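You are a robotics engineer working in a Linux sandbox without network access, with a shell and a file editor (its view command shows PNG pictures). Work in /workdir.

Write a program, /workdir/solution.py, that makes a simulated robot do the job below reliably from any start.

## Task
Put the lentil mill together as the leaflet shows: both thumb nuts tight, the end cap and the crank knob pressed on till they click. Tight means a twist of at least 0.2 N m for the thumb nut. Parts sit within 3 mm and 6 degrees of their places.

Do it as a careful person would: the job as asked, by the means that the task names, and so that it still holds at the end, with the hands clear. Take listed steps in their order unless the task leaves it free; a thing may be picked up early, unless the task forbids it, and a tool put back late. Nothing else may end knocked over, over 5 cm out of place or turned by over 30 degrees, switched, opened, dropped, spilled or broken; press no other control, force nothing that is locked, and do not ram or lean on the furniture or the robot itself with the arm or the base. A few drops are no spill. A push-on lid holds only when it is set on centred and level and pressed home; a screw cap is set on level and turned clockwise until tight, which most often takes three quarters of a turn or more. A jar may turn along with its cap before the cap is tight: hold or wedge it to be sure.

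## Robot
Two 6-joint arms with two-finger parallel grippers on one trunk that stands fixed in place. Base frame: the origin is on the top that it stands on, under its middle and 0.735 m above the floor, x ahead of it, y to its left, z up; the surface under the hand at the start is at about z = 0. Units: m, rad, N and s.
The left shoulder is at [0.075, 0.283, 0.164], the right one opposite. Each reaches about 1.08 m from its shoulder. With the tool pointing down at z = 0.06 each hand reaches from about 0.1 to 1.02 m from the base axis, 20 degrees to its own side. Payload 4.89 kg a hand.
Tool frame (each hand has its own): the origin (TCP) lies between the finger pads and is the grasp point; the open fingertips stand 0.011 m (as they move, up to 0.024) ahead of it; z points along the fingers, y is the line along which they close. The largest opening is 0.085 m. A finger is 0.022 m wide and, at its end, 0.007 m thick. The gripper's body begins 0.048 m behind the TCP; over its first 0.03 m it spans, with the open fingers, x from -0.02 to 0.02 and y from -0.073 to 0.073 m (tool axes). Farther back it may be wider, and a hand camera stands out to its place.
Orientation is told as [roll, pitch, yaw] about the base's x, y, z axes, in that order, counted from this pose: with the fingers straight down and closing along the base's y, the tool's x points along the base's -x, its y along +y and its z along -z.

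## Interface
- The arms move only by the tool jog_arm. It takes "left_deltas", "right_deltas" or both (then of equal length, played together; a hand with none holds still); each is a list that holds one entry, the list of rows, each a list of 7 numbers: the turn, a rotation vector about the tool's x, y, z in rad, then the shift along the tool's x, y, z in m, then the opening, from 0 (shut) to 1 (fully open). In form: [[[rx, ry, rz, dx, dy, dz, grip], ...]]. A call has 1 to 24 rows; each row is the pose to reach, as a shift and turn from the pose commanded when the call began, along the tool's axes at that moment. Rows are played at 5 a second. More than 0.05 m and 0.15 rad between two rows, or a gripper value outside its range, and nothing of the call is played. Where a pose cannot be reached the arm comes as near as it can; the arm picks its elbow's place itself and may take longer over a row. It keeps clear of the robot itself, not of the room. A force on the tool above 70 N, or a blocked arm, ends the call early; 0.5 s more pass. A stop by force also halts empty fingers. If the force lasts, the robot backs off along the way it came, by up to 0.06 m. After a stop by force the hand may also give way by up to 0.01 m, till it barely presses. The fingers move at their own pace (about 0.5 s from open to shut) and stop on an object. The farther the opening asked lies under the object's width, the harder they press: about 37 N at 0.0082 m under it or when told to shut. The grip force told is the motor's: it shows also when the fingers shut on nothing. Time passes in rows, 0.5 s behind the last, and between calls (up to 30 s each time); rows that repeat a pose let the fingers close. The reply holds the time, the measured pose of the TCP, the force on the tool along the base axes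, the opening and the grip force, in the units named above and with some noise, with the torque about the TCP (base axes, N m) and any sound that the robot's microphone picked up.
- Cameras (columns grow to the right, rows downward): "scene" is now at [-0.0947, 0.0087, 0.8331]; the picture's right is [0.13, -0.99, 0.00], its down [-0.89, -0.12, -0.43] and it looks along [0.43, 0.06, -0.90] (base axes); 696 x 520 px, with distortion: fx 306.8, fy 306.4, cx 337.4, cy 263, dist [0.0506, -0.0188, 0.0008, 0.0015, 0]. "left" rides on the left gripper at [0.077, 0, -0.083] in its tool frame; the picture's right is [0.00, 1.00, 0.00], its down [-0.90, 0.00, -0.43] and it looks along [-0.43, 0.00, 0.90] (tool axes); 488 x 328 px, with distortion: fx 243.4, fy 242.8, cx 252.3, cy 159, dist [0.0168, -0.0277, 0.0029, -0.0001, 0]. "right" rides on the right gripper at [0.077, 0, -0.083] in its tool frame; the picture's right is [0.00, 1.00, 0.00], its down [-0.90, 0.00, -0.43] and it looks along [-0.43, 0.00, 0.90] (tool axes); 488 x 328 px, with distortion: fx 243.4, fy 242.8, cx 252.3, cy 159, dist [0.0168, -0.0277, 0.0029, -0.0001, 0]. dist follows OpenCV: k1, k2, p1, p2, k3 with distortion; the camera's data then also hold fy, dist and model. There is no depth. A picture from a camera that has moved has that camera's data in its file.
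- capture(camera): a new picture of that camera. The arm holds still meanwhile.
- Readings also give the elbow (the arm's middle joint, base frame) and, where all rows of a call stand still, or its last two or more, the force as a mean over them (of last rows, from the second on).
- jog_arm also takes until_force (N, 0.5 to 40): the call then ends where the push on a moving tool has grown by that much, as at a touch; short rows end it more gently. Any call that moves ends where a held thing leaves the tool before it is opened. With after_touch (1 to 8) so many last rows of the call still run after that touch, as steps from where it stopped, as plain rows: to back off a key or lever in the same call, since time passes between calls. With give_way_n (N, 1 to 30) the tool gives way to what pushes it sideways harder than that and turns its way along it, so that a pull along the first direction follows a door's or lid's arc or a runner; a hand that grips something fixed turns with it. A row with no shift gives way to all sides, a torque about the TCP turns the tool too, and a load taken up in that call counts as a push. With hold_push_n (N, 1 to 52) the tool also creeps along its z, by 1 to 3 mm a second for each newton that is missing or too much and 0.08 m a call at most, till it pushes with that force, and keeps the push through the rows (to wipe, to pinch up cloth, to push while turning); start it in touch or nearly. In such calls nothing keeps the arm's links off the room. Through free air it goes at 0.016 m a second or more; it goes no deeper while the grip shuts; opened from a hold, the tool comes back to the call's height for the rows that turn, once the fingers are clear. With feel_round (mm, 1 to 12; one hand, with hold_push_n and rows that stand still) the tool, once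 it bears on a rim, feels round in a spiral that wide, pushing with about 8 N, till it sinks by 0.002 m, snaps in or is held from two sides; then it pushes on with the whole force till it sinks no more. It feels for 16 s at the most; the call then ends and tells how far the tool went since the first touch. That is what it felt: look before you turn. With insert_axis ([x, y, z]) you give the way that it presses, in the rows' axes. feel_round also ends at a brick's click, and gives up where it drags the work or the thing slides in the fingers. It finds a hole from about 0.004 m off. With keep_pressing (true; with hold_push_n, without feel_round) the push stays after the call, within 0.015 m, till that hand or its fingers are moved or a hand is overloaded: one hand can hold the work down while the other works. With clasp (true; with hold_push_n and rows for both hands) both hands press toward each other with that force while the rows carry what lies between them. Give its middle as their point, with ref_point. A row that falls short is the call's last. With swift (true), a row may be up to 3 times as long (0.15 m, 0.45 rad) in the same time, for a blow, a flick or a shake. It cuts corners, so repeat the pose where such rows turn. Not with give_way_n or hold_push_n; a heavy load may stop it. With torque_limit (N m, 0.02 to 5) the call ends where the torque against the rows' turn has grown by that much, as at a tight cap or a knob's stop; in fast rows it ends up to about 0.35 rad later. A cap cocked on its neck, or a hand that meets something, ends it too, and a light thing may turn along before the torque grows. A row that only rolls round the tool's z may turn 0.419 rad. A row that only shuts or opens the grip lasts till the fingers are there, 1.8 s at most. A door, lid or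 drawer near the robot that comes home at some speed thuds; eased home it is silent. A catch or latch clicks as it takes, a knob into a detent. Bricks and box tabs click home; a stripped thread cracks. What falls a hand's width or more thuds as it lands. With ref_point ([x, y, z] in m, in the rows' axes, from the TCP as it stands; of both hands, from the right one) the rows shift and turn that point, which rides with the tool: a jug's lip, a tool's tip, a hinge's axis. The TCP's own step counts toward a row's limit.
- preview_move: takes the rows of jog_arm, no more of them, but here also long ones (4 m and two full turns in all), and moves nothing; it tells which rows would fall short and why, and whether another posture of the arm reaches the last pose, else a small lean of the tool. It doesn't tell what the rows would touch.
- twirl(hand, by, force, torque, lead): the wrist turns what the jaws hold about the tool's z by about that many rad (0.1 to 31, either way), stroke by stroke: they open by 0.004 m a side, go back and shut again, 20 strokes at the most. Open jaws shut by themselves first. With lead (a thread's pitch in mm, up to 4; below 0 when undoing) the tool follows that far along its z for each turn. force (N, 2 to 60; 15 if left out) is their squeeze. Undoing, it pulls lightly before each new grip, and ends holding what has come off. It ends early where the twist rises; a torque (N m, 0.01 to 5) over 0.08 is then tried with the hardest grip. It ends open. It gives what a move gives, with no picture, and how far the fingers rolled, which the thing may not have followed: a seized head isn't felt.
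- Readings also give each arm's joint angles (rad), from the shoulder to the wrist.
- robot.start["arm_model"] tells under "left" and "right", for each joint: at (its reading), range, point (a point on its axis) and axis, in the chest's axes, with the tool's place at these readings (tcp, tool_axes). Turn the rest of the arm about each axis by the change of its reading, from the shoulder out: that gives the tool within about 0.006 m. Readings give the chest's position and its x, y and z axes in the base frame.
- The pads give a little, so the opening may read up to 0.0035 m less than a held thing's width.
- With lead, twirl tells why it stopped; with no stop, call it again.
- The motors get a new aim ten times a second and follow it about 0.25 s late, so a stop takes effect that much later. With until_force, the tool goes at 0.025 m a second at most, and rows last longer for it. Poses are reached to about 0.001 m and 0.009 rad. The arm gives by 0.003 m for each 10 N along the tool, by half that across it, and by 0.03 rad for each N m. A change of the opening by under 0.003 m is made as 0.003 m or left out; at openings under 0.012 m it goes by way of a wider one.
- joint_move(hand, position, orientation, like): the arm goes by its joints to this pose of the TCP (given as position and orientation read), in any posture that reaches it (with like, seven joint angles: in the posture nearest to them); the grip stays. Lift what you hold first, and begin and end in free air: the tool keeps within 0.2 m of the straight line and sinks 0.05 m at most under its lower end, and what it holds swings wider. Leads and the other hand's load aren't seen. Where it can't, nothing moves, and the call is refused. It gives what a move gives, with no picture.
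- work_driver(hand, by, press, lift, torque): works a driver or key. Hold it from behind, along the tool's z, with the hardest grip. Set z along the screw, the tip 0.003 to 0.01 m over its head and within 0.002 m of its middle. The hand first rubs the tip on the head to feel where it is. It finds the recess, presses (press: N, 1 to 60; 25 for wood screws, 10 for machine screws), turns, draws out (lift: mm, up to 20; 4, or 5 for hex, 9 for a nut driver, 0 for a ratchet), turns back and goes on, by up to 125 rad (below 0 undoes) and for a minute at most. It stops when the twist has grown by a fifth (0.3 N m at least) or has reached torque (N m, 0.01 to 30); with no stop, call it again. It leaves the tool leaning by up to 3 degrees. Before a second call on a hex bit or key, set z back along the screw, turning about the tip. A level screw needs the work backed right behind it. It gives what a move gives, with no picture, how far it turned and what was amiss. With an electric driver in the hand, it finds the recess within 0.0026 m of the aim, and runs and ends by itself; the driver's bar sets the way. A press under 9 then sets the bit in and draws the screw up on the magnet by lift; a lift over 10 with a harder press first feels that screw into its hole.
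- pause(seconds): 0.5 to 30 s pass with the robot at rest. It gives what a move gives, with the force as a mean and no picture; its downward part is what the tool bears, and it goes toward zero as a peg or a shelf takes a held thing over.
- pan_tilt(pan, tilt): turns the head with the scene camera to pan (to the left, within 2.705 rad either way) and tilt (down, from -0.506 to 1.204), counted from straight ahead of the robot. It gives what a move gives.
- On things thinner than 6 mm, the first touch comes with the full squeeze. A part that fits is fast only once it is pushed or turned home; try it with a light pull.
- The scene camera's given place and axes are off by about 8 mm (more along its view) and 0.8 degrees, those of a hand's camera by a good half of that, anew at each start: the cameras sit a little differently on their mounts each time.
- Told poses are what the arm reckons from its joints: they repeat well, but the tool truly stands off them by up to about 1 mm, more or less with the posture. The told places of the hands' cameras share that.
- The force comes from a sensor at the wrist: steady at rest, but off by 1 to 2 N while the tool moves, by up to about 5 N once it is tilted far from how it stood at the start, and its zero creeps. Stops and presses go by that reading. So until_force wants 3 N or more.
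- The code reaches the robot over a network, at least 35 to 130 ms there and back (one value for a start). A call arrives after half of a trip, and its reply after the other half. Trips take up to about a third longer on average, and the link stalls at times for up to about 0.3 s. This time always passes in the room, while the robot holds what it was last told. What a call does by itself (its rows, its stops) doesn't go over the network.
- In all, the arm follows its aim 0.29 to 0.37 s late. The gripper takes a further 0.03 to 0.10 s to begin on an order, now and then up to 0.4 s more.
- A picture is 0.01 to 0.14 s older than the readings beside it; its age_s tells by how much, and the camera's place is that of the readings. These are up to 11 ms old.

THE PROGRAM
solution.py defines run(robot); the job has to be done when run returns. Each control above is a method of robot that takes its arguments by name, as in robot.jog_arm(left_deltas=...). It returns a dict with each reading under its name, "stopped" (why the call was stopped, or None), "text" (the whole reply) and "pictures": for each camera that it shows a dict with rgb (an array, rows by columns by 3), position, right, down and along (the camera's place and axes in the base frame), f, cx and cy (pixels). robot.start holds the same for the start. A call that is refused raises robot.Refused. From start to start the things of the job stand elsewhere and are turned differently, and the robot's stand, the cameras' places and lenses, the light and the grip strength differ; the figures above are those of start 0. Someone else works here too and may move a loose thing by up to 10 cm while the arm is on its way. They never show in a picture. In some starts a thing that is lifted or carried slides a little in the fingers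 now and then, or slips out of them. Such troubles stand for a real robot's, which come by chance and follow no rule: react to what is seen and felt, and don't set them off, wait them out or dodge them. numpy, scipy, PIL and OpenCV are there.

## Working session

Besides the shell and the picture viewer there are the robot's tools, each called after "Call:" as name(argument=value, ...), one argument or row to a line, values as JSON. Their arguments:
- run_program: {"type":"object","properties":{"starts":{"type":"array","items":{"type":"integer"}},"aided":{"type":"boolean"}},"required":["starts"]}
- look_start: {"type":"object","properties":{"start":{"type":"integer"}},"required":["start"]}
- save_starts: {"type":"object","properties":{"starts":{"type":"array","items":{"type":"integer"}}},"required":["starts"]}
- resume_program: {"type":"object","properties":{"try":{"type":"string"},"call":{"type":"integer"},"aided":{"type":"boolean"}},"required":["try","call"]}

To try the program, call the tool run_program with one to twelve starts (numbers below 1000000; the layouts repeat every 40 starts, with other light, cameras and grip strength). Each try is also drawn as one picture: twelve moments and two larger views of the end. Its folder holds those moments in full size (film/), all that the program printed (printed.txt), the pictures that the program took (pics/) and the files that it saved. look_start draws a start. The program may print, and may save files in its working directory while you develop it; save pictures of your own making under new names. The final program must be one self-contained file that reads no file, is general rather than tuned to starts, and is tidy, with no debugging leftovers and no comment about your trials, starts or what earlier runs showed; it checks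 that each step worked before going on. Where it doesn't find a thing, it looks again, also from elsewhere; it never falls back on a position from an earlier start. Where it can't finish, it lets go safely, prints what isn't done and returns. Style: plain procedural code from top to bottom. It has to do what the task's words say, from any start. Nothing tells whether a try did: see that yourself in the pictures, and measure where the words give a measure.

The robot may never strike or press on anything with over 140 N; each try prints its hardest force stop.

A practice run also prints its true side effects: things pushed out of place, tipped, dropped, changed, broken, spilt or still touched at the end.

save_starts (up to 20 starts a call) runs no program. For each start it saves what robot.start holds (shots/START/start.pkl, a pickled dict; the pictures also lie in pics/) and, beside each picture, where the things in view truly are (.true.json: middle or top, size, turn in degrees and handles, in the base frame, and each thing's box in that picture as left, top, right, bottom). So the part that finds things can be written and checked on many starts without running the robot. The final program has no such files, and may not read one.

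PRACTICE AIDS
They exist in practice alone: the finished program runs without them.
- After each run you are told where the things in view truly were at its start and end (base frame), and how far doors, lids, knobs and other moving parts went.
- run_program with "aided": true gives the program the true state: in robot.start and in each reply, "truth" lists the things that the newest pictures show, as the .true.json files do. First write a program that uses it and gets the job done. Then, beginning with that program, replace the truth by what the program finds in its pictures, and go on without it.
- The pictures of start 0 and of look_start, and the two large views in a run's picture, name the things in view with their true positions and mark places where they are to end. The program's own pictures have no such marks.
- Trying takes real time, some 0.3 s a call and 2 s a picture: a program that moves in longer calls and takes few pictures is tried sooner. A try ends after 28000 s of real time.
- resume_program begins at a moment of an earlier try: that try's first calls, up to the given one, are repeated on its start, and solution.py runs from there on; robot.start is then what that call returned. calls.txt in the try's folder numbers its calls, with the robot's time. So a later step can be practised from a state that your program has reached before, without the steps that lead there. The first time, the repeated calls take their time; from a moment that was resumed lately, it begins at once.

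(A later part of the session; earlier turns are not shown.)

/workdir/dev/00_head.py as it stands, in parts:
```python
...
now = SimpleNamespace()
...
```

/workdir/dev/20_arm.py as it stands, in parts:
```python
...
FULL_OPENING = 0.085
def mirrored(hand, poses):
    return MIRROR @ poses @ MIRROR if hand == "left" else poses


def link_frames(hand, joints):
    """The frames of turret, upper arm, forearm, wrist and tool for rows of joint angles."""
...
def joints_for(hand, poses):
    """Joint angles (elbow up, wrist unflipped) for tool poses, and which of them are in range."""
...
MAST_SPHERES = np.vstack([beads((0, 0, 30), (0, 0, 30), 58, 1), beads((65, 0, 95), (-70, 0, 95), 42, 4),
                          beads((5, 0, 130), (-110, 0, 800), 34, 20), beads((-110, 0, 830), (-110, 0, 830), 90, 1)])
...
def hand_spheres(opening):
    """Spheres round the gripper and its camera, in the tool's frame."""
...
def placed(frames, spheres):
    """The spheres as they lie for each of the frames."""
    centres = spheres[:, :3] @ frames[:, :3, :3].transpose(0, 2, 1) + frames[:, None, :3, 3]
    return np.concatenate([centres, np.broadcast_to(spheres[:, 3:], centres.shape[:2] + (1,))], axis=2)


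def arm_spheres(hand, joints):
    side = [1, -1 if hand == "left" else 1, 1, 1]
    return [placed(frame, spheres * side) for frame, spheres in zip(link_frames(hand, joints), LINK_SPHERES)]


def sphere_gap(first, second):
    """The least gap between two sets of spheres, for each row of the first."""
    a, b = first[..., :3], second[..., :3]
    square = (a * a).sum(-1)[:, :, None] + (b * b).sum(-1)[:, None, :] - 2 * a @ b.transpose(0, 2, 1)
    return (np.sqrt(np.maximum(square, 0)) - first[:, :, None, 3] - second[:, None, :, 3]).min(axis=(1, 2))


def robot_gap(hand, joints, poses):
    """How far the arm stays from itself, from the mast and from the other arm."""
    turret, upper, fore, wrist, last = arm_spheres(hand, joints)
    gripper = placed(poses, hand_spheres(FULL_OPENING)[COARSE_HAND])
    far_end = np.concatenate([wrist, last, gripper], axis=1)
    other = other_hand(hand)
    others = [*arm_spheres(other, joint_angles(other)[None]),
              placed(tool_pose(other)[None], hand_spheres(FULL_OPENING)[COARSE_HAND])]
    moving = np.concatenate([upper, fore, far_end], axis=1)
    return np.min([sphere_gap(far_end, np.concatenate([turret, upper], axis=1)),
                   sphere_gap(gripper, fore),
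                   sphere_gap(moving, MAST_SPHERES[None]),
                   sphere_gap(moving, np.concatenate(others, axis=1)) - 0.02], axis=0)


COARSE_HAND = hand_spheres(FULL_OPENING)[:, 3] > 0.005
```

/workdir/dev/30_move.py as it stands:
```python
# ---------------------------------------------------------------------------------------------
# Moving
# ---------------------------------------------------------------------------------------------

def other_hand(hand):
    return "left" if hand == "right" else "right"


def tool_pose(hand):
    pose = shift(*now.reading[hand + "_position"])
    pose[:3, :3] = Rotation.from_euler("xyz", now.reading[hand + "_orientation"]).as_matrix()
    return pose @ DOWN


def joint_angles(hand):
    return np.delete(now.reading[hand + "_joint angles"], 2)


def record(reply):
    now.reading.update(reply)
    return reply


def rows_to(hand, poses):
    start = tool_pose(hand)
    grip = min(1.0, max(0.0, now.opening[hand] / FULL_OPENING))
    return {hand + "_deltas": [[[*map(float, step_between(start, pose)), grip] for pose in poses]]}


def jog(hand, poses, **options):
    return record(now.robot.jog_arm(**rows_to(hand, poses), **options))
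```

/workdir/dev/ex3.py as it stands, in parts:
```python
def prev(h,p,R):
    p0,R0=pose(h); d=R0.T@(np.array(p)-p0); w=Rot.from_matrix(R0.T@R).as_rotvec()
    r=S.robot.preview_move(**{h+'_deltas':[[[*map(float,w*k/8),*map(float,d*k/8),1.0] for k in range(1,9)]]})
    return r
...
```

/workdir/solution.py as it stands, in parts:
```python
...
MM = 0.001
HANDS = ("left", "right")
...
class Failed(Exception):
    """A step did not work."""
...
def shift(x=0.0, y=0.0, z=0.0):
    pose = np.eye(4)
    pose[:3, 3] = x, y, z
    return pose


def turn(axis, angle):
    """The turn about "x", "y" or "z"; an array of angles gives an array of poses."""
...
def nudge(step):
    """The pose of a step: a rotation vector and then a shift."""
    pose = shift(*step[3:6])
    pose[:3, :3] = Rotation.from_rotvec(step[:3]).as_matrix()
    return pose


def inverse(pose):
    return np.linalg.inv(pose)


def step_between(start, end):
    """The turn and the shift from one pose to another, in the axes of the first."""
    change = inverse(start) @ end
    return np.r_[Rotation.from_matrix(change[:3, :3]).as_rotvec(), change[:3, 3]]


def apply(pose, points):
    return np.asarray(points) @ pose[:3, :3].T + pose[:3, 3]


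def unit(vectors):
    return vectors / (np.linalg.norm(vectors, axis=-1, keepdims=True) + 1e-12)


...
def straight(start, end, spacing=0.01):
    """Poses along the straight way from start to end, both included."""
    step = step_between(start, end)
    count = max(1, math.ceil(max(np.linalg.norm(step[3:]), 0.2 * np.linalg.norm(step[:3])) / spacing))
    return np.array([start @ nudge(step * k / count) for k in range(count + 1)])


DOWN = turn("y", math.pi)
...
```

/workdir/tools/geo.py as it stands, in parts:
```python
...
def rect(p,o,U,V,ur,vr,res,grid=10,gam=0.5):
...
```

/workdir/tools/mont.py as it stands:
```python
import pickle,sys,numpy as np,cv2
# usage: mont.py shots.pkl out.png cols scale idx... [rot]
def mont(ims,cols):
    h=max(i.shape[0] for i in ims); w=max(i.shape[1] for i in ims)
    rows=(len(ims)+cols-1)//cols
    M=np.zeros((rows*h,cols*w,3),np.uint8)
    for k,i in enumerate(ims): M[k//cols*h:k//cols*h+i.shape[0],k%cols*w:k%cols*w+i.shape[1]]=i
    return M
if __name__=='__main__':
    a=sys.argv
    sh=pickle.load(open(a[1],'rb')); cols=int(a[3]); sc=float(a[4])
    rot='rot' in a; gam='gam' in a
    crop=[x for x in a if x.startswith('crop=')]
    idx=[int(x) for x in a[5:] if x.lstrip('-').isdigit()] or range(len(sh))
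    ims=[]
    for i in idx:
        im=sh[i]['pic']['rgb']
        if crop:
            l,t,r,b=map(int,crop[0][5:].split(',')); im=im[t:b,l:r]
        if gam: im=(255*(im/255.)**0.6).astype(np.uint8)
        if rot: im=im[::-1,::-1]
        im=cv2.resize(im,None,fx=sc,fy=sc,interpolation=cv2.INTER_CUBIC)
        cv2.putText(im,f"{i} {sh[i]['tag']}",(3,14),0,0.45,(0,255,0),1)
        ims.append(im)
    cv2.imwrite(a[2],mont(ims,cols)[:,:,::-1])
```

```bash
cd /workdir; cat > /tmp/an.py <<'E'
exec(open('/workdir/dev/00_head.py').read());exec(open('/workdir/dev/20_arm.py').read());exec(open('/workdir/dev/30_move.py').read())
import pickle,re,collections
out,rd=pickle.load(open('/workdir/runs/008_start7/prev.pkl','rb')); now.reading=rd
h='right'
def parts(q):
    T=link_frames(h,q)[-1]
    turret, upper, fore, wrist, last = arm_spheres(h,q); g=placed(T, hand_spheres(FULL_OPENING)[COARSE_HAND]); M=MAST_SPHERES[None]
    d=dict(wt=sphere_gap(wrist,turret),wu=sphere_gap(wrist,upper),lt=sphere_gap(last,turret),lu=sphere_gap(last,upper),gt=sphere_gap(g,turret),gu=sphere_gap(g,upper),gf=sphere_gap(g,fore),um=sphere_gap(upper,M),fm=sphere_gap(fore,M),wm=sphere_gap(np.concatenate([wrist,last],1),M),gm=sphere_gap(g,M))
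    return d
ok=collections.defaultdict(list); bad=collections.defaultdict(list); why=collections.Counter()
for Q,t in out:
    d=parts(Q); names=list(d); A=np.array([d[n] for n in names])
    m=re.search(r'\(row (\d+): ([^;]*)',t)
    k=int(m.group(1))-1 if m else len(Q)
    why[m.group(2) if m else 'ok']+=1
    if k: 
        for n in names: ok[n].append(d[n][:k].min())
    if m:
        j=A[:,k].argmin(); bad[names[j]].append((round(1000*A[j,max(k-1,0)]),round(1000*A[j,k])))
print(why)
for n in ok: print(n,'lowest ok',(1000*np.sort(ok[n])[:5]).round(),'bad',sorted(bad[n],key=lambda x:-x[1])[:7],len(bad[n]))
E
python3 /tmp/an.py
```

```text
Counter({'ok': 137, "the arm would meet the robot's body": 75, 'the arm would meet the other arm': 27, 'joint 6 at its end (1 is at the shoulder)': 21})
wt lowest ok [12. 19. 21. 22. 22.] bad [(22, 10)] 1
wu lowest ok [ 7. 12. 14. 16. 16.] bad [(28, 17), (24, 13), (23, 11), (19, 7)] 4
lt lowest ok [58. 60. 64. 65. 65.] bad [] 0
lu lowest ok [ 94. 105. 106. 107. 107.] bad [] 0
gt lowest ok [-2.  2.  3.  6.  7.] bad [(47, 41), (49, 38), (45, 37), (37, 27), (35, 21), (26, 21), (31, 21)] 53
gu lowest ok [31. 40. 41. 47. 48.] bad [] 0
gf lowest ok [-16. -12.   1.   2.   3.] bad [(114, 115), (92, 92), (85, 86), (85, 86), (83, 84), (84, 84), (79, 79)] 22
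um lowest ok [-41. -33. -28. -20. -17.] bad [(108, 97), (98, 87), (75, 61), (49, 33), (47, 32), (33, 32), (21, 15)] 19
fm lowest ok [17. 29. 35. 37. 43.] bad [] 0
wm lowest ok [-52. -41. -34. -27. -23.] bad [(95, 71), (81, 58), (78, 57), (68, 48), (64, 41), (59, 39), (58, 37)] 15
gm lowest ok [-44. -41. -40. -40. -34.] bad [(82, 60), (73, 49), (38, 23), (37, 21), (17, 9), (24, 7), (1, 5)] 9
```

```bash
cd /workdir; cat >> /tmp/an.py <<'E'
print(joint_angles('left'),joint_angles('right'))
cnt=collections.Counter()
for Q,t in out:
    m=re.search(r'\(row (\d+): ([^;]*)',t)
    if not m: continue
    d=parts(Q); k=int(m.group(1))-1; j=min(d,key=lambda n:d[n][k]); w=m.group(2)[-10:]
    if d[j][k]<0.012 and w=="bot's body": continue
    cnt[w]+=1
    if cnt[w]>(22 if w=="bot's body" else 5): continue
    print(w,k,Q[k].round(2),j,round(1000*d[j][k]),round(1000*robot_gap(h,Q,link_frames(h,Q)[-1])[k]),link_frames(h,Q)[-1][k,:3,3].round(2), re.search(r'short by[^;]*',t).group(0)[9:])
print('ok but mast')
for Q,t in out:
    if 'every' in t:
        d=parts(Q)
        for n in('um','wm','gm'):
            if d[n][-1]<-0.02:
                S=dict(um=arm_spheres(h,Q[-1:])[1][0],wm=np.concatenate(arm_spheres(h,Q[-1:])[3:],1)[0],gm=placed(link_frames(h,Q[-1:])[-1],hand_spheres(.085)[COARSE_HAND])[0])[n]
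                D=np.linalg.norm(S[:,None,:3]-MAST_SPHERES[None,:,:3],axis=2)-S[:,3:]-MAST_SPHERES[:,3]
                i,j=np.unravel_index(D.argmin(),D.shape); print(n,S[i].round(3),MAST_SPHERES[j].round(3),D.min().round(3))
E
python3 /tmp/an.py | tail -n +13
```

```text
[-0.545 -0.279  1.852  1.573  1.571 -0.545] [-0.035 -0.232  2.023  1.792  1.574 -0.035]
 other arm 21 [1.18 0.3  1.91 2.49 1.79 0.59] wm 41 -29 [0.21 0.17 0.14] 0.005 m and 0.0 rad
 other arm 23 [1.09 0.84 1.58 2.88 2.44 0.99] um 33 -23 [0.44 0.21 0.06] 0.007 m and 0.017 rad
 other arm 23 [1.16 0.71 1.   1.27 1.76 2.75] um 32 -24 [0.24 0.22 0.18] 0.02 m and 0.052 rad
bot's body 21 [-0.24 -0.51  2.32  1.03  2.08  2.48] gt 14 14 [ 0.16 -0.43  0.22] 0.012 m and 0.105 rad
bot's body 23 [ 0.19 -1.06  2.78  2.34  1.   -0.65] wu 13 13 [ 0.22 -0.12  0.21] 0.006 m and 0.035 rad
bot's body 20 [-1.44 -0.69  2.69  1.96  1.66  1.77] gt 41 41 [ 0.19 -0.58  0.08] 0.013 m and 4.765 rad
bot's body 22 [-0.06 -1.01  2.48  1.47  1.57 -2.18] gt 14 14 [ 0.2  -0.29  0.19] 0.007 m and 0.052 rad
bot's body 20 [ 1.21 -0.28  2.66  1.79  2.24 -0.62] gt 17 17 [ 0.12 -0.31  0.07] 0.014 m and 0.122 rad
 shoulder) 19 [ 0.83  0.53  2.09  3.25  1.77 -2.42] gf 71 71 [0.42 0.1  0.06] 0.004 m and 0.733 rad
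bot's body 17 [-1.38 -0.54  2.31  1.11  1.73 -0.14] gt 21 21 [ 0.17 -0.5   0.2 ] 0.004 m and 0.017 rad
bot's body 17 [-1.4  -0.46  2.55  1.66  1.84  1.98] gt 27 27 [ 0.15 -0.55  0.1 ] 0.014 m and 4.538 rad
 shoulder) 19 [ 0.97  0.24  2.05  2.05  1.47 -2.29] gm 60 60 [0.18 0.03 0.06] 0.005 m and 0.977 rad
 other arm 22 [1.28 0.09 1.74 1.81 1.98 1.55] wm 20 -1 [0.17 0.08 0.26] 0.025 m and 0.035 rad
 other arm 20 [1.23 0.35 1.88 2.42 1.8  0.78] wm 29 -36 [0.19 0.17 0.11] 0.02 m and 0.017 rad
bot's body 17 [-0.27 -0.39  2.46  1.44  1.37 -2.19] gt 14 14 [ 0.23 -0.28  0.12] 0.005 m and 0.035 rad
 shoulder) 18 [-0.88 -0.81  2.32  1.5   1.57  2.32] um -13 -13 [ 0.28 -0.47  0.24] 0.002 m and 0.908 rad
 shoulder) 18 [ 1.01  0.06  2.    2.53  1.71 -2.29] gf 74 74 [0.28 0.12 0.24] 0.005 m and 0.855 rad
bot's body 23 [-0.46 -1.08  2.29  0.99  1.5   0.31] gt 12 12 [ 0.16 -0.3   0.25] 0.01 m and 0.035 rad
 shoulder) 20 [ 1.13  0.26  2.13  2.66  1.81 -2.16] wm 37 37 [0.22 0.1  0.09] 0.005 m and 0.977 rad
bot's body 23 [-0.37 -1.2   2.79  1.83  0.77 -1.24] gt 13 13 [ 0.29 -0.18  0.17] 0.007 m and 0.052 rad
bot's body 20 [-0.33  0.01  2.43  2.44  2.6   1.36] gf 27 27 [ 0.38 -0.61  0.17] 0.011 m and 0.087 rad
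bot's body 23 [-0.47 -0.11  2.36  1.19  1.77 -0.11] gt 19 19 [ 0.19 -0.39  0.14] 0.009 m and 0.035 rad
bot's body 22 [ 0.32 -0.98  2.42  1.42  1.65  1.84] gt 17 17 [ 0.15 -0.27  0.21] 0.005 m and 0.017 rad
bot's body 22 [-0.37 -0.18  2.45  1.33  1.8  -0.15] gt 19 19 [ 0.18 -0.38  0.11] 0.008 m and 0.035 rad
bot's body 22 [-0.2  -0.81  2.71  1.85  2.25 -1.42] gt 14 14 [ 0.21 -0.47  0.13] 0.006 m and 0.035 rad
bot's body 16 [-1.28 -0.6   2.24  1.    1.81  2.04] gt 37 37 [ 0.16 -0.49  0.24] 0.01 m and 4.084 rad
bot's body 22 [ 0.84 -0.86  2.69  1.82  1.74  1.54] gt 15 15 [ 0.09 -0.24  0.1 ] 0.007 m and 0.017 rad
bot's body 23 [ 0.61 -0.76  2.78  1.99  1.65  1.98] wu 17 17 [ 0.12 -0.24  0.06] 0.008 m and 0.035 rad
bot's body 18 [-1.25 -0.74  2.33  1.32  1.75  2.03] gt 38 38 [ 0.19 -0.52  0.22] 0.009 m and 4.189 rad
bot's body 22 [ 0.65 -0.52  2.7   1.85  2.1   2.09] gt 21 21 [ 0.16 -0.33  0.08] 0.011 m and 0.052 rad
bot's body 22 [ 0.9  -0.49  2.41  1.23  2.17 -0.56] gt 12 12 [ 0.13 -0.33  0.19] 0.01 m and 0.087 rad
bot's body 23 [ 0.35 -0.59  2.66  1.67  1.27  0.6 ] gt 17 17 [ 0.09 -0.19  0.08] 0.018 m and 0.035 rad
ok but mast
gm [0.07  0.01  0.1   0.011] [0.065 0.    0.095 0.042] -0.04
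wm [ 0.014 -0.034  0.307  0.045] [-0.025  0.     0.306  0.034] -0.027
gm [0.063 0.007 0.1   0.007] [0.065 0.    0.095 0.042] -0.04
gm [0.064 0.012 0.096 0.011] [0.065 0.    0.095 0.042] -0.041
gm [ 0.072 -0.001  0.089  0.011] [0.065 0.    0.095 0.042] -0.044
gm [0.079 0.    0.092 0.007] [0.065 0.    0.095 0.042] -0.034
gm [0.088 0.001 0.086 0.007] [0.065 0.    0.095 0.042] -0.024
um [-0.039 -0.061  0.42   0.068] [-0.043  0.     0.412  0.034] -0.041
gm [ 0.073 -0.025  0.102  0.007] [0.065 0.    0.095 0.042] -0.022
wm [0.003 0.042 0.244 0.046] [-0.013  0.     0.236  0.034] -0.034
gm [0.079 0.004 0.099 0.007] [0.065 0.    0.095 0.042] -0.033
wm [ 0.031 -0.005  0.297  0.046] [-0.019  0.     0.271  0.034] -0.023
wm [ 0.041 -0.02   0.235  0.046] [-0.013  0.     0.236  0.034] -0.022
```

```bash
cd /workdir; python3 - <<'E'
import sys; sys.path.insert(0,'tools')
from geo import *
sh=pickle.load(open('runs/005_start1/shots.pkl','rb'))
a=np.radians(-88); U=np.array([np.cos(a),np.sin(a),0]); V=np.array([-np.sin(a),np.cos(a),0]); Z=np.array([0,0,1.])
o=np.array([0.306,-0.01,0])
ims=[rect(sh[7]['pic'],o+Z*0.070,U,-V,(-110,110),(-90,90),0.36),rect(sh[8]['pic'],o+Z*0.070,U,-V,(-110,110),(-90,90),0.36),rect(sh[9]['pic'],o+Z*0.008,U,-V,(-110,110),(-90,90),0.36),
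 rect(sh[9]['pic'],o-V*0.028,U,-Z,(-110,110),(-130,20),0.36),rect(sh[9]['pic'],o+V*0.022,U,-Z,(-110,110),(-130,20),0.36),rect(sh[6]['pic'],o+Z*0.07,U,-V,(-110,110),(-90,90),0.36)]
cv2.imwrite('pics/a.png',mont(ims,3)[:,:,::-1])
E
```

```text
(no output)
```

View /workdir/pics/a.png

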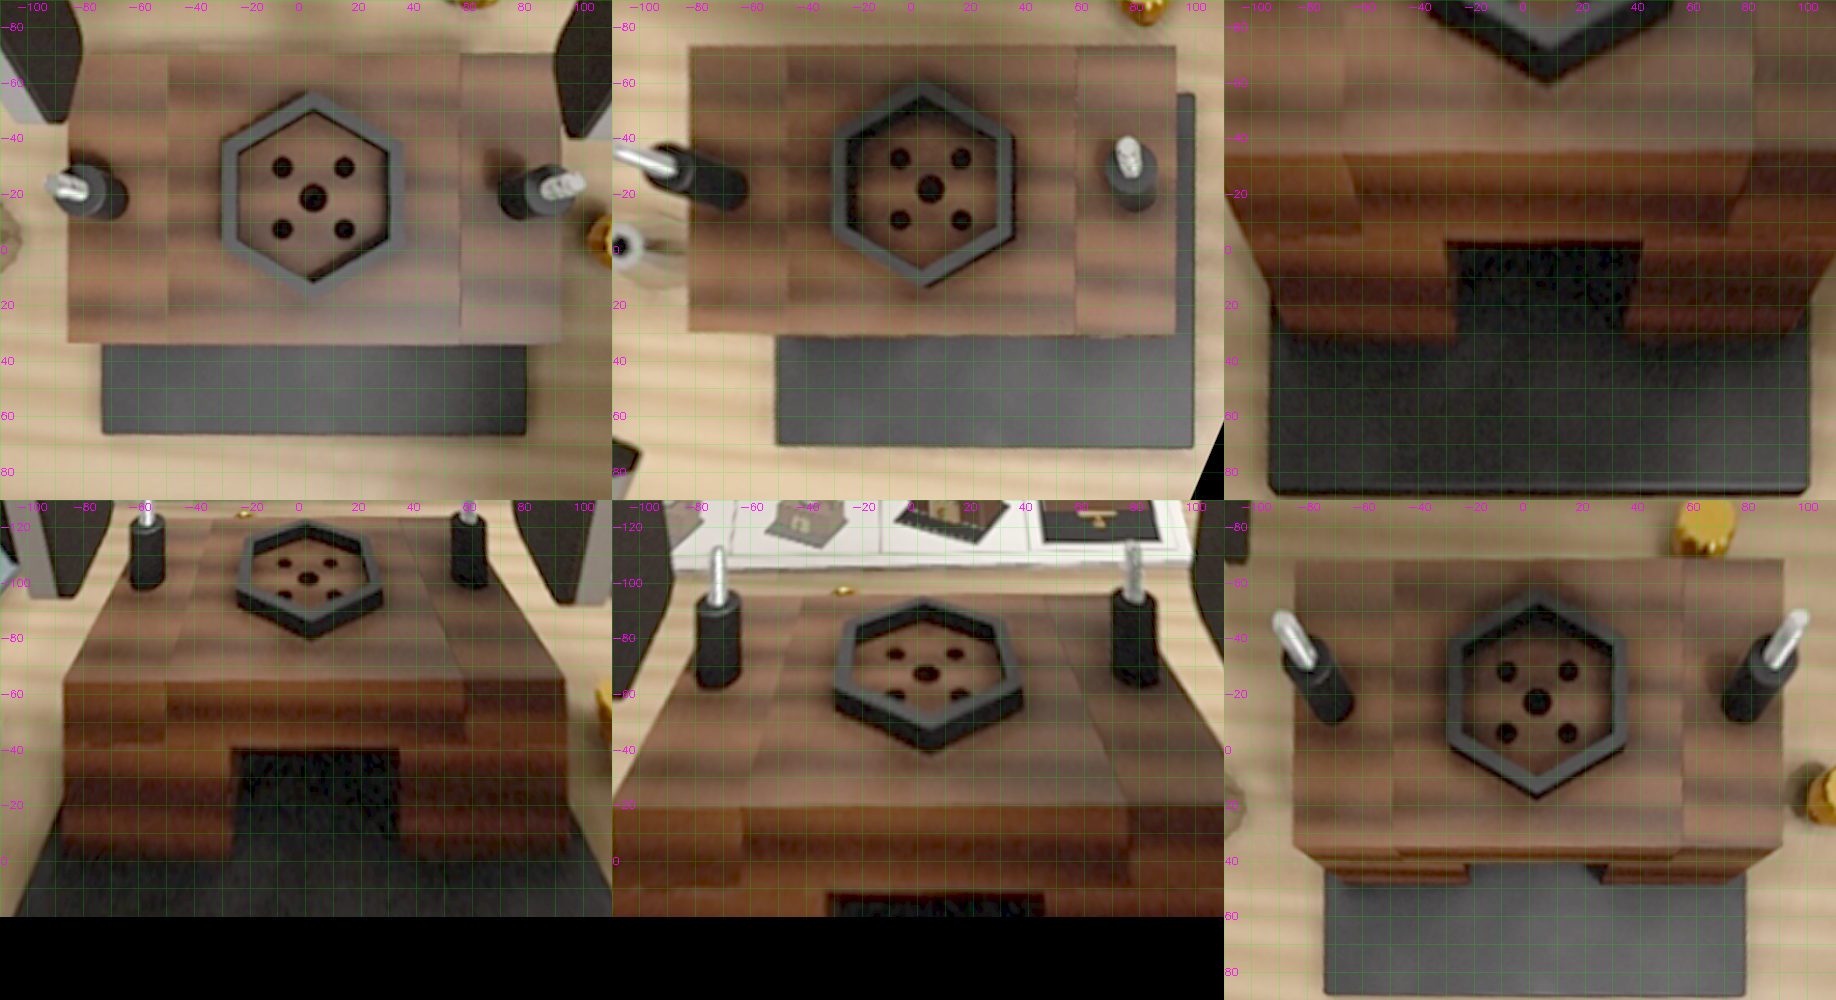

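```bash
cd /workdir; cat > dev/10_solid.py <<'E'
# ---------------------------------------------------------------------------------------------
# Solid models. Sizes in this section are in mm.
# ---------------------------------------------------------------------------------------------

def circle(radius, x=0.0, y=0.0, sides=24, phase=0.0):
    angles = phase + np.arange(sides) * 2 * math.pi / sides
    return np.c_[x + radius * np.cos(angles), y + radius * np.sin(angles)]


def hexagon(across_flats, phase=0.0):
    return circle(across_flats / math.sqrt(3), sides=6, phase=phase)


def rectangle(x0, x1, y0, y1):
    return np.array([(x0, y0), (x1, y0), (x1, y1), (x0, y1)], float)


def level(outline, z):
    return np.c_[outline, np.full(len(outline), float(z))]


def prism(outline, z0, z1):
    return np.vstack([level(outline, z0), level(outline, z1)])


def block(x0, x1, y0, y1, z0, z1):
    return prism(rectangle(x0, x1, y0, y1), z0, z1)


def lathe(*profile, x=0.0, y=0.0):
    """A convex solid of revolution through (radius, height) pairs."""
    return np.vstack([level(circle(radius, x, y), z) for radius, z in profile])


def on_top(outline, z):
    return level(outline, z), (0, 0, 1)


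def underneath(outline, z):
    return level(outline, z), (0, 0, -1)


def model(solids, marks=(), spacing=1.5, **facts):
    """A thing made of convex solids, with marks: outlines on its faces, such as rims of holes.

    It holds points along all edges (with the normals of the two faces that meet there), the
    planes of each solid, and a box or cylinder round each solid.
    """
    edges, planes, bounds = [], [], []
    for corners in solids:
        hull = ConvexHull(corners)
        normals = hull.equations[:, :3]
        for face, (triangle, neighbours) in enumerate(zip(hull.simplices, hull.neighbors)):
            for k, neighbour in enumerate(neighbours):
                if neighbour > face and normals[face] @ normals[neighbour] < 0.9999:
                    edges.append((*corners[np.delete(triangle, k)], normals[face], normals[neighbour]))
        planes.append(np.unique(hull.equations.round(4), axis=0) * [1, 1, 1, MM])
        low, high = corners.min(axis=0), corners.max(axis=0)
        middle, half = (low + high) / 2, (high - low) / 2
        reach = np.linalg.norm((corners - middle)[:, :2], axis=1).max()
        is_round = reach < 1.17 * half[:2].min()
        bounds.append((middle * MM, (np.array([reach, reach, half[2]]) if is_round else half) * MM, is_round))
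    for outline, normal in marks:
        edges += [(a, b, normal, normal) for a, b in zip(outline, np.roll(outline, 1, axis=0))]
    start, end, first, second = np.array(edges, float).transpose(1, 0, 2)
    length = np.linalg.norm(end - start, axis=1)
    count = np.maximum(1, np.round(length / spacing)).astype(int)
    edge = np.repeat(np.arange(len(count)), count)
    share = np.concatenate([(np.arange(n) + 0.5) / n for n in count])
    bend = (first * second).sum(axis=1)
    corners = np.vstack(solids) * MM
    return SimpleNamespace(
        points=(start[edge] + share[:, None] * (end - start)[edge]) * MM, tangents=unit(end - start)[edge],
        first=first[edge], second=second[edge], sharp=((bend < 0.8) | (bend > 0.9999))[edge],
        lengths=(length / count)[edge] * MM, planes=np.vstack(planes),
        plane_starts=np.cumsum([0] + [len(p) for p in planes[:-1]]), bounds=bounds,
        corners=corners[ConvexHull(corners).vertices], middle=(corners.min(axis=0) + corners.max(axis=0)) / 2,
        radius=np.linalg.norm(np.ptp(corners, axis=0)) / 2, **facts)


E
cat > dev/11_models.py <<'E'
# Each frame has z up as assembled. The body's x runs from stud to stud, its y away from the slot.
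MODELS = {
    "body": model(
        [block(-95, 95, -105, 55, 0, 8), block(-85, 85, -50, 50, 8, 70), prism(hexagon(61, math.pi / 6), 70, 76),
         *[lathe((7.5, 70), (7.5, 96), x=x) for x in (-70, 70)],
         *[lathe((3, 96), (3, 112), x=x) for x in (-70, 70)]],
        [on_top(hexagon(51.5, math.pi / 6), 76)], spacing=3),
    "drawer": model(
        [block(-27, 27, 0, 90, 0, 36), block(-30, 30, -6, 0, 0, 42),
         lathe((8, -24), (8, -14), y=21)[:, [0, 2, 1]]],
        [on_top(rectangle(-23, 23, 4, 86), 36)], spacing=2.5),
    "spindle": model(
        [lathe((4, 0), (4, 15)), lathe((8, 15), (8, 18)), prism(hexagon(10), 18, 110), lathe((4, 110), (4, 122))]),
    "cone": model([lathe((16.7, 0), (16.7, 5), (10, 23))], [on_top(hexagon(10.6), 23)]),
    "ring": model([prism(hexagon(50), 0, 26)], [on_top(circle(20.5), 26)]),
    "hopper": model(
        [prism([(83, 11), (10, 34), (-10, 34), (-83, 11), (-83, -11), (-10, -34), (10, -34), (83, -11)], 0, 4),
         lathe((24, 4), (34, 30), (34, 44))],
        [on_top(circle(31), 44), on_top(circle(10), 44), on_top(circle(3.3, 70), 4), on_top(circle(3.3, -70), 4)], spacing=2.5),
    "nut": model([lathe((6.5, 0), (6.5, 12)), lathe((12.5, 12), (12.5, 26.5))], [underneath(circle(3), 0)]),
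    "sleeve": model([lathe((8.75, 0), (8.75, 12))], [on_top(circle(6), 12), underneath(circle(6), 0)]),
    "crank": model(
        [lathe((10, 0), (10, 10)), block(0, 75, -6, 6, 0, 6), lathe((9, 0), (9, 6), x=75), lathe((3.5, 6), (3.5, 22), x=75)],
        [on_top(hexagon(10.6), 10)]),
    "knob": model([lathe((8, 0), (10, 20)), lathe((10, 20), (13.5, 26), (13.5, 33), (8, 40))], [underneath(circle(3.5), 0)]),
    "cap": model([lathe((8, 0), (8, 16), (5, 19))], [underneath(circle(4), 0)]),
    "board": model([block(-135, 135, -150, 150, 0, 10)], spacing=6),
    "leaflet": model([np.array([(x, y, z) for x in (-210, 210) for y, z in ((0, 0), (134, 265), (193, 0))], float)], spacing=6),
}


def model_of(name):
    """Things of one kind are named by the kind and a number, as "nut 2"."""
    return MODELS[name.split()[0]]


E
cat > dev/25_world.py <<'E'
# ---------------------------------------------------------------------------------------------
# Clearance from the room and from the things on the table
# ---------------------------------------------------------------------------------------------

def bound_gap(points, half, is_round):
    """The distance of points from a box or an upright cylinder that is centred on the origin."""
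    if is_round:
        outside = np.stack([np.hypot(points[..., 0], points[..., 1]) - half[0], np.abs(points[..., 2]) - half[2]], -1)
    else:
        outside = np.abs(points) - half
    return np.linalg.norm(np.maximum(outside, 0), axis=-1) + np.minimum(outside.max(axis=-1), 0)


def thing_gap(spheres, name, pose):
    """The least gap between each row of spheres and one thing, told exactly up to 5 cm."""
    shape = model_of(name)
    points = apply(inverse(pose), spheres[..., :3])
    near = np.linalg.norm(points - shape.middle, axis=-1) - spheres[..., 3] < shape.radius + 0.05
    gap = np.full(near.shape, 0.05)
    if near.any():
        points = points[near]
        if len(shape.bounds) == 1 and not shape.bounds[0][2]:
            distance = (points @ shape.planes[:, :3].T + shape.planes[:, 3]).max(axis=1)
        else:
            distance = np.min([bound_gap(points - middle, half, is_round)
                               for middle, half, is_round in shape.bounds], axis=0)
        gap[near] = distance - spheres[..., 3][near]
    return gap.min(axis=1)


def room_gap(spheres, skip=()):
    """The least gap between each row of spheres and the table, the walls and the things."""
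    x, y, z, radius = np.moveaxis(spheres, -1, 0)
    gaps = [(np.minimum(z, np.minimum(now.back_wall - x, now.left_wall - y)) - radius).min(axis=1)]
    gaps += [thing_gap(spheres, name, pose) for name, pose in now.things.items() if name not in skip]
    return np.min(gaps, axis=0)


def load_spheres(name):
    """Points all over a part, as spheres without a radius."""
    shape = model_of(name)
    points = shape.points[::max(1, len(shape.points) // 120)]
    return np.c_[points, np.zeros(len(points))]


def arm_gap(hand, poses):
    """How much room the arm behind the gripper has to spare at each pose; -1 if out of reach."""
    joints, fits = joints_for(hand, poses)
    gap = np.full(len(poses), -1.0)
    if fits.any():
        links = np.concatenate(arm_spheres(hand, joints[fits])[1:], axis=1)
        gap[fits] = np.minimum(robot_gap(hand, joints[fits], poses[fits]), room_gap(links) - 0.01)
    return gap


def hand_gap(poses, opening, skip=()):
    return room_gap(placed(poses, hand_spheres(opening)), skip)


def gap_at(hand, poses, skip=()):
    """The least gap of the hand and its load at each pose; negative also where the arm cannot go."""
    gap = hand_gap(poses, now.opening[hand], skip)
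    if now.load[hand]:
        name, in_hand = now.load[hand]
        gap = np.minimum(gap, room_gap(placed(poses @ in_hand, load_spheres(name)), skip))
    spare = arm_gap(hand, poses)
    return np.where(spare < 0, np.minimum(spare, gap), gap)


E
python3 - <<'E'
s=open('/workdir/dev/20_arm.py').read()
s=s.replace("""np.concatenate([turret, upper], axis=1)),
                   sphere_gap(gripper, fore),""","""np.concatenate([turret, upper], axis=1)) - 0.024,
                   sphere_gap(gripper, fore) - 0.028,""").replace("np.concatenate(others, axis=1)) - 0.02]","np.concatenate(others, axis=1)) - 0.03]")
open('/workdir/dev/20_arm.py','w').write(s)
E
cat > dev/30_move.py <<'E'
# ---------------------------------------------------------------------------------------------
# Moving
# ---------------------------------------------------------------------------------------------

def other_hand(hand):
    return "left" if hand == "right" else "right"


def tool_pose(hand):
    pose = shift(*now.reading[hand + "_position"])
    pose[:3, :3] = Rotation.from_euler("xyz", now.reading[hand + "_orientation"]).as_matrix()
    return pose @ DOWN


def joint_angles(hand):
    return np.delete(now.reading[hand + "_joint angles"], 2)


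def record(reply):
    now.reading.update(reply)
    return reply


def rows_to(hand, poses):
    start = tool_pose(hand)
    grip = min(1.0, max(0.0, now.opening[hand] / FULL_OPENING))
    return {hand + "_deltas": [[[*map(float, step_between(start, pose)), grip] for pose in poses]]}


def jog(hand, poses, **options):
    return record(now.robot.jog_arm(**rows_to(hand, poses), **options))


def follow(hand, path, speed=1.0):
    """Moves along a finely spaced path, starting and stopping softly."""
    steps = np.array([step_between(a, b) for a, b in zip(path, path[1:])])
    joint_steps = np.abs(np.diff(joints_for(hand, path)[0], axis=0)).max(axis=1)
    cost = np.max([np.linalg.norm(steps[:, 3:], axis=1) / 0.04, np.linalg.norm(steps[:, :3], axis=1) / 0.12,
                   np.minimum(joint_steps, 0.3) / 0.2], axis=0) / speed
    clock = np.r_[0, np.cumsum(cost + 1e-9)]
    for ends in np.array_split(np.arange(len(cost)), math.ceil(clock[-1] / 1e9) or 1):
        pass
    legs = math.ceil(clock[-1] / 19)
    for leg in range(legs):
        span = clock[-1] / legs
        count = math.ceil(span) + 2
        pace = np.minimum(1, np.minimum(np.arange(1, count + 1), np.arange(count, 0, -1)) / 2.0)
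        moments = span * (leg + np.cumsum(pace) / pace.sum())
        where = np.interp(moments, clock, np.arange(len(clock)))
        whole = np.minimum(where.astype(int), len(steps) - 1)
        poses = [path[k] @ nudge(steps[k] * share) for k, share in zip(whole, where - whole)]
        reply = jog(hand, poses + poses[-1:])
        if reply["stopped"]:
            raise Failed(f"the {hand} arm was {reply['stopped']}")
    if np.linalg.norm(step_between(tool_pose(hand), path[-1])[3:]) > 0.008:
        raise Failed(f"the {hand} arm fell short")


def go_straight(hand, goal, speed=1.0):
    follow(hand, straight(tool_pose(hand), goal), speed)


def by_joints(hand, start, end):
    """The tool's poses while all joints run evenly from one pose to the other."""
    first, last = joints_for(hand, np.array([start, end]))[0]
    count = max(1, math.ceil(np.abs(last - first).max() / 0.035))
    return link_frames(hand, np.linspace(first, last, count + 1))[-1]


def raised(pose, height):
    return shift(z=max(0.0, height - pose[2, 3])) @ pose


def routes(hand, start, goal):
    """Ways from start to goal, the plain ones first."""
    yield straight(start, goal)
    yield by_joints(hand, start, goal)
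    for back in (0.0, 0.04):
        leave, arrive = start @ shift(z=-back), goal @ shift(z=-back)
        for height in (0.08, 0.13, 0.18, 0.23, 0.28, 0.34):
            up, over = raised(leave, height), raised(arrive, height)
            for middle in (by_joints(hand, up, over), straight(up, over)):
                yield np.concatenate([straight(start, leave), straight(leave, up), middle,
                                      straight(over, arrive), straight(arrive, goal)])
    chance = np.random.default_rng(0)
    for _ in range(120):
        leave, arrive = [raised(pose @ shift(z=-chance.uniform(0, 0.08)), chance.uniform(0.03, 0.3))
                         for pose in (start, goal)]
        joints = joints_for(hand, np.array([leave, arrive]))[0]
        mix = chance.uniform(0, 1, 6)
        via = link_frames(hand, (mix * joints[0] + (1 - mix) * joints[1] + chance.normal(0, 0.3, 6))[None])[-1][0]
        via = raised(via, 0.15)
        yield np.concatenate([straight(start, leave), by_joints(hand, leave, via), by_joints(hand, via, arrive),
                              straight(arrive, goal)])


def is_clear(hand, path, ends):
    """Whether a path keeps its distance; near its ends it need only be as clear as they are."""
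    joints, fits = joints_for(hand, path)
    if not fits[2:].all() or np.abs(np.diff(joints, axis=0)).max() > 0.3:
        return False
    way = np.r_[0, np.cumsum(np.abs(np.diff(joints, axis=0)).max(axis=1))]
    need = np.minimum(ends[0] - 0.002 + 0.08 * np.maximum(0, way - 0.1),
                      ends[1] - 0.002 + 0.08 * np.maximum(0, way[-1] - way - 0.1))
    need = np.minimum(need, 0.018)
    return all((gap_at(hand, path[k::5]) >= need[k::5]).all() for k in (0, 2, 4, 1, 3) if k < len(path))


def travel(hand, goal):
    """Takes the tool to a pose by a way that touches nothing."""
    start = tool_pose(hand)
    ends = gap_at(hand, np.array([start, goal]))
    for path in routes(hand, start, goal):
        if is_clear(hand, path, ends):
            return follow(hand, path)
    raise Failed(f"there is no clear way for the {hand} arm")


E
python3 - <<'E'
s=open('/workdir/dev/30_move.py').read()
s=s.replace("""    for ends in np.array_split(np.arange(len(cost)), math.ceil(clock[-1] / 1e9) or 1):
        pass
""","")
open('/workdir/dev/30_move.py','w').write(s)
E
cat > dev/x_data.py <<'E'
import pickle,time
SH=[]
CAM=shift(0.0766,0,-0.0835)@turn('y',-0.4445)
def snap(cam,tag=''):
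    r=record(now.robot.capture(camera=cam))
    SH.append(dict(tag=tag,cam=cam,pic=r['pictures'][cam],truth=r.get('truth'),reading={k:v for k,v in now.reading.items() if k not in('pictures','truth','text','arm_model')}))
    for t in r.get('truth') or []:
        if 'size' in t: TR[(t['name'],tuple(t['centre']))]=t
TR={}
NAMES={'mill body':'body','flour drawer':'drawer','mill spindle':'spindle','grinding cone':'cone','grinding ring':'ring','mill hopper':'hopper','spacer sleeve':'sleeve','mill crank':'crank','thumb nut':'nut','spindle end cap':'cap','wooden crank knob':'knob','lentil mill leaflet':'leaflet','mill parts board':'board'}
def from_truth():
    now.things={}
    for i,t in enumerate(TR.values()):
        k=NAMES[t['name']]
        now.things[k+' %d'%i if k in('nut','board') else k]=shift(*t['centre'])@turn('z',np.radians(t['yaw']))@turn('x',np.radians(t['tilt']) if t['tilt']>40 else 0)@shift(*-MODELS[k].middle)@shift(z=-0.0075 if t['size'][2]==0.025 else 0)
def view(hand,target,az,tilt,dist):
    return shift(*target)@turn('z',az)@turn('y',-tilt)@DOWN@shift(z=-dist)@inverse(CAM)
def try_view(hand,target,az,tilt,dist,tag):
    for da in (0,0.3,-0.3,0.6,-0.6):
        T=view(hand,target,az+da,tilt,dist)
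        if gap_at(hand,T[None])[0]>0.012:
            try: travel(hand,T)
            except Failed as e: print(tag,e); continue
            snap(hand,tag); return True
    return False
def park(h):
    travel(h,mirrored(h,shift(0.42,-0.42,0.33)@DOWN))
def run(robot):
    now.robot=robot; now.reading=dict(robot.start); now.opening={h:0.085 for h in HANDS}; now.load={h:None for h in HANDS}
    for t in robot.start['truth']:
        if 'size' in t: TR[(t['name'],tuple(t['centre']))]=t
    from_truth(); ly=now.things['leaflet'][1,3]; now.back_wall=0.76; now.left_wall=round(ly/0.05)*0.05+0.68
    t0=time.time()
    for h in HANDS: park(h)
    snap('scene','scene')
    for h,ys in (('left',(0.08,0.3,0.52)),('right',(-0.1,-0.34,-0.58))):
        for i,y in enumerate(ys):
            y=min(y,now.left_wall-0.2)
            for x in (0.25,0.43)[::1 if i%2==0 else -1]:
                if not try_view(h,(x,y,0),0,0,0.31,'survey'): print('no survey',h,x,y)
        park(h)
    from_truth()
    b=now.things['body']; c=apply(b,[0,0,0.06])
    for h in HANDS:
        for az,tilt,d in ((0,0.15,0.22),(1.4,0.4,0.2),(-1.4,0.4,0.2),(0,0.7,0.22),(2.6,0.1,0.2),(-2.6,0.1,0.2)):
            if not try_view(h,c,az,tilt,d,'body'): print('no view',h,az)
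        for n in list(now.things):
            k=n.split()[0]
            if k in('body','board','leaflet') or (k in('drawer','spindle','cone','ring'))!=(h=='left'): continue
            p=apply(now.things[n],MODELS[k].middle); d=0.14+0.6*MODELS[k].radius; got=0
            for az,tilt in ((0,0.0),(0,0.5),(1.5,0.9),(-1.5,0.9),(2.8,0.5),(-2.8,0.5),(0,1.0)):
                if got<5: got+=try_view(h,p,az,tilt,d,n)
        park(h)
    print('t',time.time()-t0,time.process_time(),len(SH))
    pickle.dump(SH,open('shots.pkl','wb'))
E
cat > tools/build.sh <<'E'
#!/bin/bash
cd /workdir; cat dev/[0-9]*.py "$@" > solution.py; python3 -m py_compile solution.py
E
chmod +x tools/build.sh; tools/build.sh dev/x_data.py; time python3 -c "exec(open('solution.py').read()); print({k:(len(m.points),len(m.planes)) for k,m in MODELS.items()})"
```

```text
{'body': (2000, 124), 'drawer': (706, 38), 'spindle': (1038, 86), 'cone': (600, 50), 'ring': (426, 8), 'hopper': (1148, 60), 'nut': (600, 52), 'sleeve': (336, 26), 'crank': (1040, 84), 'knob': (960, 100), 'cap': (432, 50), 'board': (388, 6), 'leaflet': (462, 5)}
real	0m0.961s
user	0m0.759s
sys	0m0.276s
```

Call:
run_program(
  starts=[2,20],
  aided=true,
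)

```text
start 2: the program ran to its end; ended at 483 s after 202 calls; force stops 0; side effects: none; picture: runs/009_start2/film.png
truly, at the start (base frame, m): mill body middle [0.267, 0.118, 0.056], turned -101.0 degrees; flour drawer middle [0.503, 0.434, 0.029], turned -100.0 degrees; mill spindle middle [0.338, 0.335, 0.071], turned -91.0 degrees; grinding cone middle [0.466, 0.219, 0.012], turned 50.0 degrees; grinding ring middle [0.351, 0.53, 0.023], turned 101.0 degrees; mill hopper middle [0.255, -0.338, 0.028], turned -29.0 degrees; spacer sleeve middle [0.582, -0.248, 0.006], turned -49.0 degrees; mill crank middle [0.311, -0.186, 0.021], turned -103.0 degrees; thumb nut middle [0.427, 0.033, 0.013], turned -7.0 degrees; thumb nut middle [0.516, -0.176, 0.013], turned 66.0 degrees; spindle end cap middle [0.317, -0.266, 0.02], turned 79.0 degrees; wooden crank knob middle [0.182, -0.132, 0.023], turned -117.0 degrees; lentil mill leaflet middle [0.611, 0.064, 0.133], turned -88.0 degrees; mill parts board middle [0.306, -0.187, 0.005], turned -103.0 degrees; mill parts board middle [0.339, 0.415, 0.013], turned -91.0 degrees
truly, at the end (base frame, m): mill body middle [0.267, 0.118, 0.056], turned -101.0 degrees; flour drawer middle [0.503, 0.434, 0.029], turned -100.0 degrees; mill spindle middle [0.338, 0.335, 0.071], turned -91.0 degrees; grinding cone middle [0.466, 0.219, 0.012], turned 50.0 degrees; grinding ring middle [0.351, 0.53, 0.023], turned 101.0 degrees; mill hopper middle [0.255, -0.338, 0.028], turned -29.0 degrees; spacer sleeve middle [0.582, -0.248, 0.006], turned -49.0 degrees; mill crank middle [0.311, -0.186, 0.021], turned -103.0 degrees; thumb nut middle [0.427, 0.033, 0.013], turned -7.0 degrees; thumb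 nut middle [0.516, -0.176, 0.013], turned 66.0 degrees; spindle end cap middle [0.317, -0.266, 0.02], turned 79.0 degrees; wooden crank knob middle [0.182, -0.132, 0.023], turned -117.0 degrees; mill parts board middle [0.339, 0.415, 0.013], turned -91.0 degrees; napkin middle [0.281, -0.494, 0.022], its own corners [[0.389, -0.496, 0.006], [0.291, -0.458, 0.001], [0.171, -0.468, 0.001], [0.26, -0.552, 0.001]], 16% lying open; mill parts board middle [0.306, -0.187, 0.005], turned -103.0 degrees
sleeve there is no clear way for the right arm
t 922.2259695529938 12.364699014 80

start 20: the program ran to its end; ended at 456 s after 189 calls; force stops 0; side effects: none; picture: runs/009_start20/film.png
truly, at the start (base frame, m): mill body middle [0.323, 0.014, 0.056], turned -86.0 degrees; flour drawer middle [0.345, 0.394, 0.031], turned 89.0 degrees; mill spindle middle [0.34, 0.22, 0.071], turned -90.0 degrees; grinding cone middle [0.21, 0.287, 0.022], turned -14.0 degrees; grinding ring middle [0.235, 0.382, 0.023], turned -93.0 degrees; mill hopper middle [0.442, -0.332, 0.032], turned -103.0 degrees; spacer sleeve middle [0.275, -0.281, 0.016], turned 179.0 degrees; mill crank middle [0.336, -0.288, 0.021], turned -97.0 degrees; thumb nut middle [0.218, -0.151, 0.023], turned 3.0 degrees; thumb nut middle [0.443, -0.096, 0.013], turned 100.0 degrees; spindle end cap middle [0.282, -0.49, 0.01], turned 149.0 degrees; wooden crank knob middle [0.321, -0.152, 0.024], turned 17.0 degrees; lentil mill leaflet middle [0.617, 0.006, 0.133], turned -89.0 degrees; mill parts board middle [0.34, 0.3, 0.013], turned -90.0 degrees; mill parts board middle [0.331, -0.291, 0.005], turned -97.0 degrees
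truly, at the end (base frame, m): mill body middle [0.323, 0.014, 0.056], turned -86.0 degrees; flour drawer middle [0.345, 0.394, 0.031], turned 89.0 degrees; mill spindle middle [0.34, 0.22, 0.071], turned -90.0 degrees; grinding cone middle [0.21, 0.287, 0.022], turned -14.0 degrees; grinding ring middle [0.235, 0.382, 0.023], turned -93.0 degrees; mill hopper middle [0.442, -0.332, 0.032], turned -103.0 degrees; spacer sleeve middle [0.275, -0.281, 0.016], turned 179.0 degrees; mill crank middle [0.336, -0.288, 0.021], turned -97.0 degrees; thumb nut middle [0.218, -0.151, 0.023], turned 3.0 degrees; thumb nut middle [0.443, -0.096, 0.013], turned 100.0 degrees; spindle end cap middle [0.282, -0.49, 0.01], turned 149.0 degrees; wooden crank knob middle [0.321, -0.152, 0.024], turned 17.0 degrees; mill parts board middle [0.34, 0.3, 0.013], turned -90.0 degrees; mill parts board middle [0.331, -0.291, 0.005], turned -97.0 degrees; napkin middle [0.281, -0.594, 0.022], its own corners [[0.389, -0.596, 0.006], [0.291, -0.558, 0.001], [0.171, -0.568, 0.001], [0.26, -0.652, 0.001]], 16% lying open
t 861.3692119121552 11.4306496 75
```

```bash
cd /workdir
awk '{d=$2-p; p=$2; t[$4]+=d; n[$4]++} END{for(k in t) print k,n[k],t[k]}' runs/009_start20/calls.txt; ls -l --time-style=full-iso runs/009_start20/pics/*.png runs/009_start2/pics/*.png | awk '{print $7,$9}' | sed -n '1,8p;76,84p;160,170p'; python3 tools/mont.py runs/009_start2/shots.pkl pics/a.png 4 0.95 1 2 3 4 5 6 7 8 9 10 11 12
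```

```text
jog_arm 114 444.6
capture 75 11.1
00:00:00.000000000 runs/009_start2/pics/000_left.png
00:00:00.000000000 runs/009_start2/pics/000_right.png
00:00:00.000000000 runs/009_start2/pics/000_scene.png
00:00:00.000000000 runs/009_start2/pics/004_scene.png
00:00:00.000000000 runs/009_start2/pics/006_left.png
00:00:00.000000000 runs/009_start2/pics/009_left.png
00:00:00.000000000 runs/009_start2/pics/011_left.png
00:00:00.000000000 runs/009_start2/pics/014_left.png
00:00:00.000000000 runs/009_start2/pics/220_right.png
00:00:00.000000000 runs/009_start2/pics/223_right.png
00:00:00.000000000 runs/009_start2/pics/227_right.png
00:00:00.000000000 runs/009_start2/pics/230_right.png
00:00:00.000000000 runs/009_start2/pics/232_right.png
00:00:00.000000000 runs/009_start2/pics/234_right.png
00:00:00.000000000 runs/009_start2/pics/238_right.png
00:00:00.000000000 runs/009_start2/pics/241_right.png
00:00:00.000000000 runs/009_start20/pics/000_left.png
00:00:00.000000000 runs/009_start20/pics/222_right.png
00:00:00.000000000 runs/009_start20/pics/227_right.png
```

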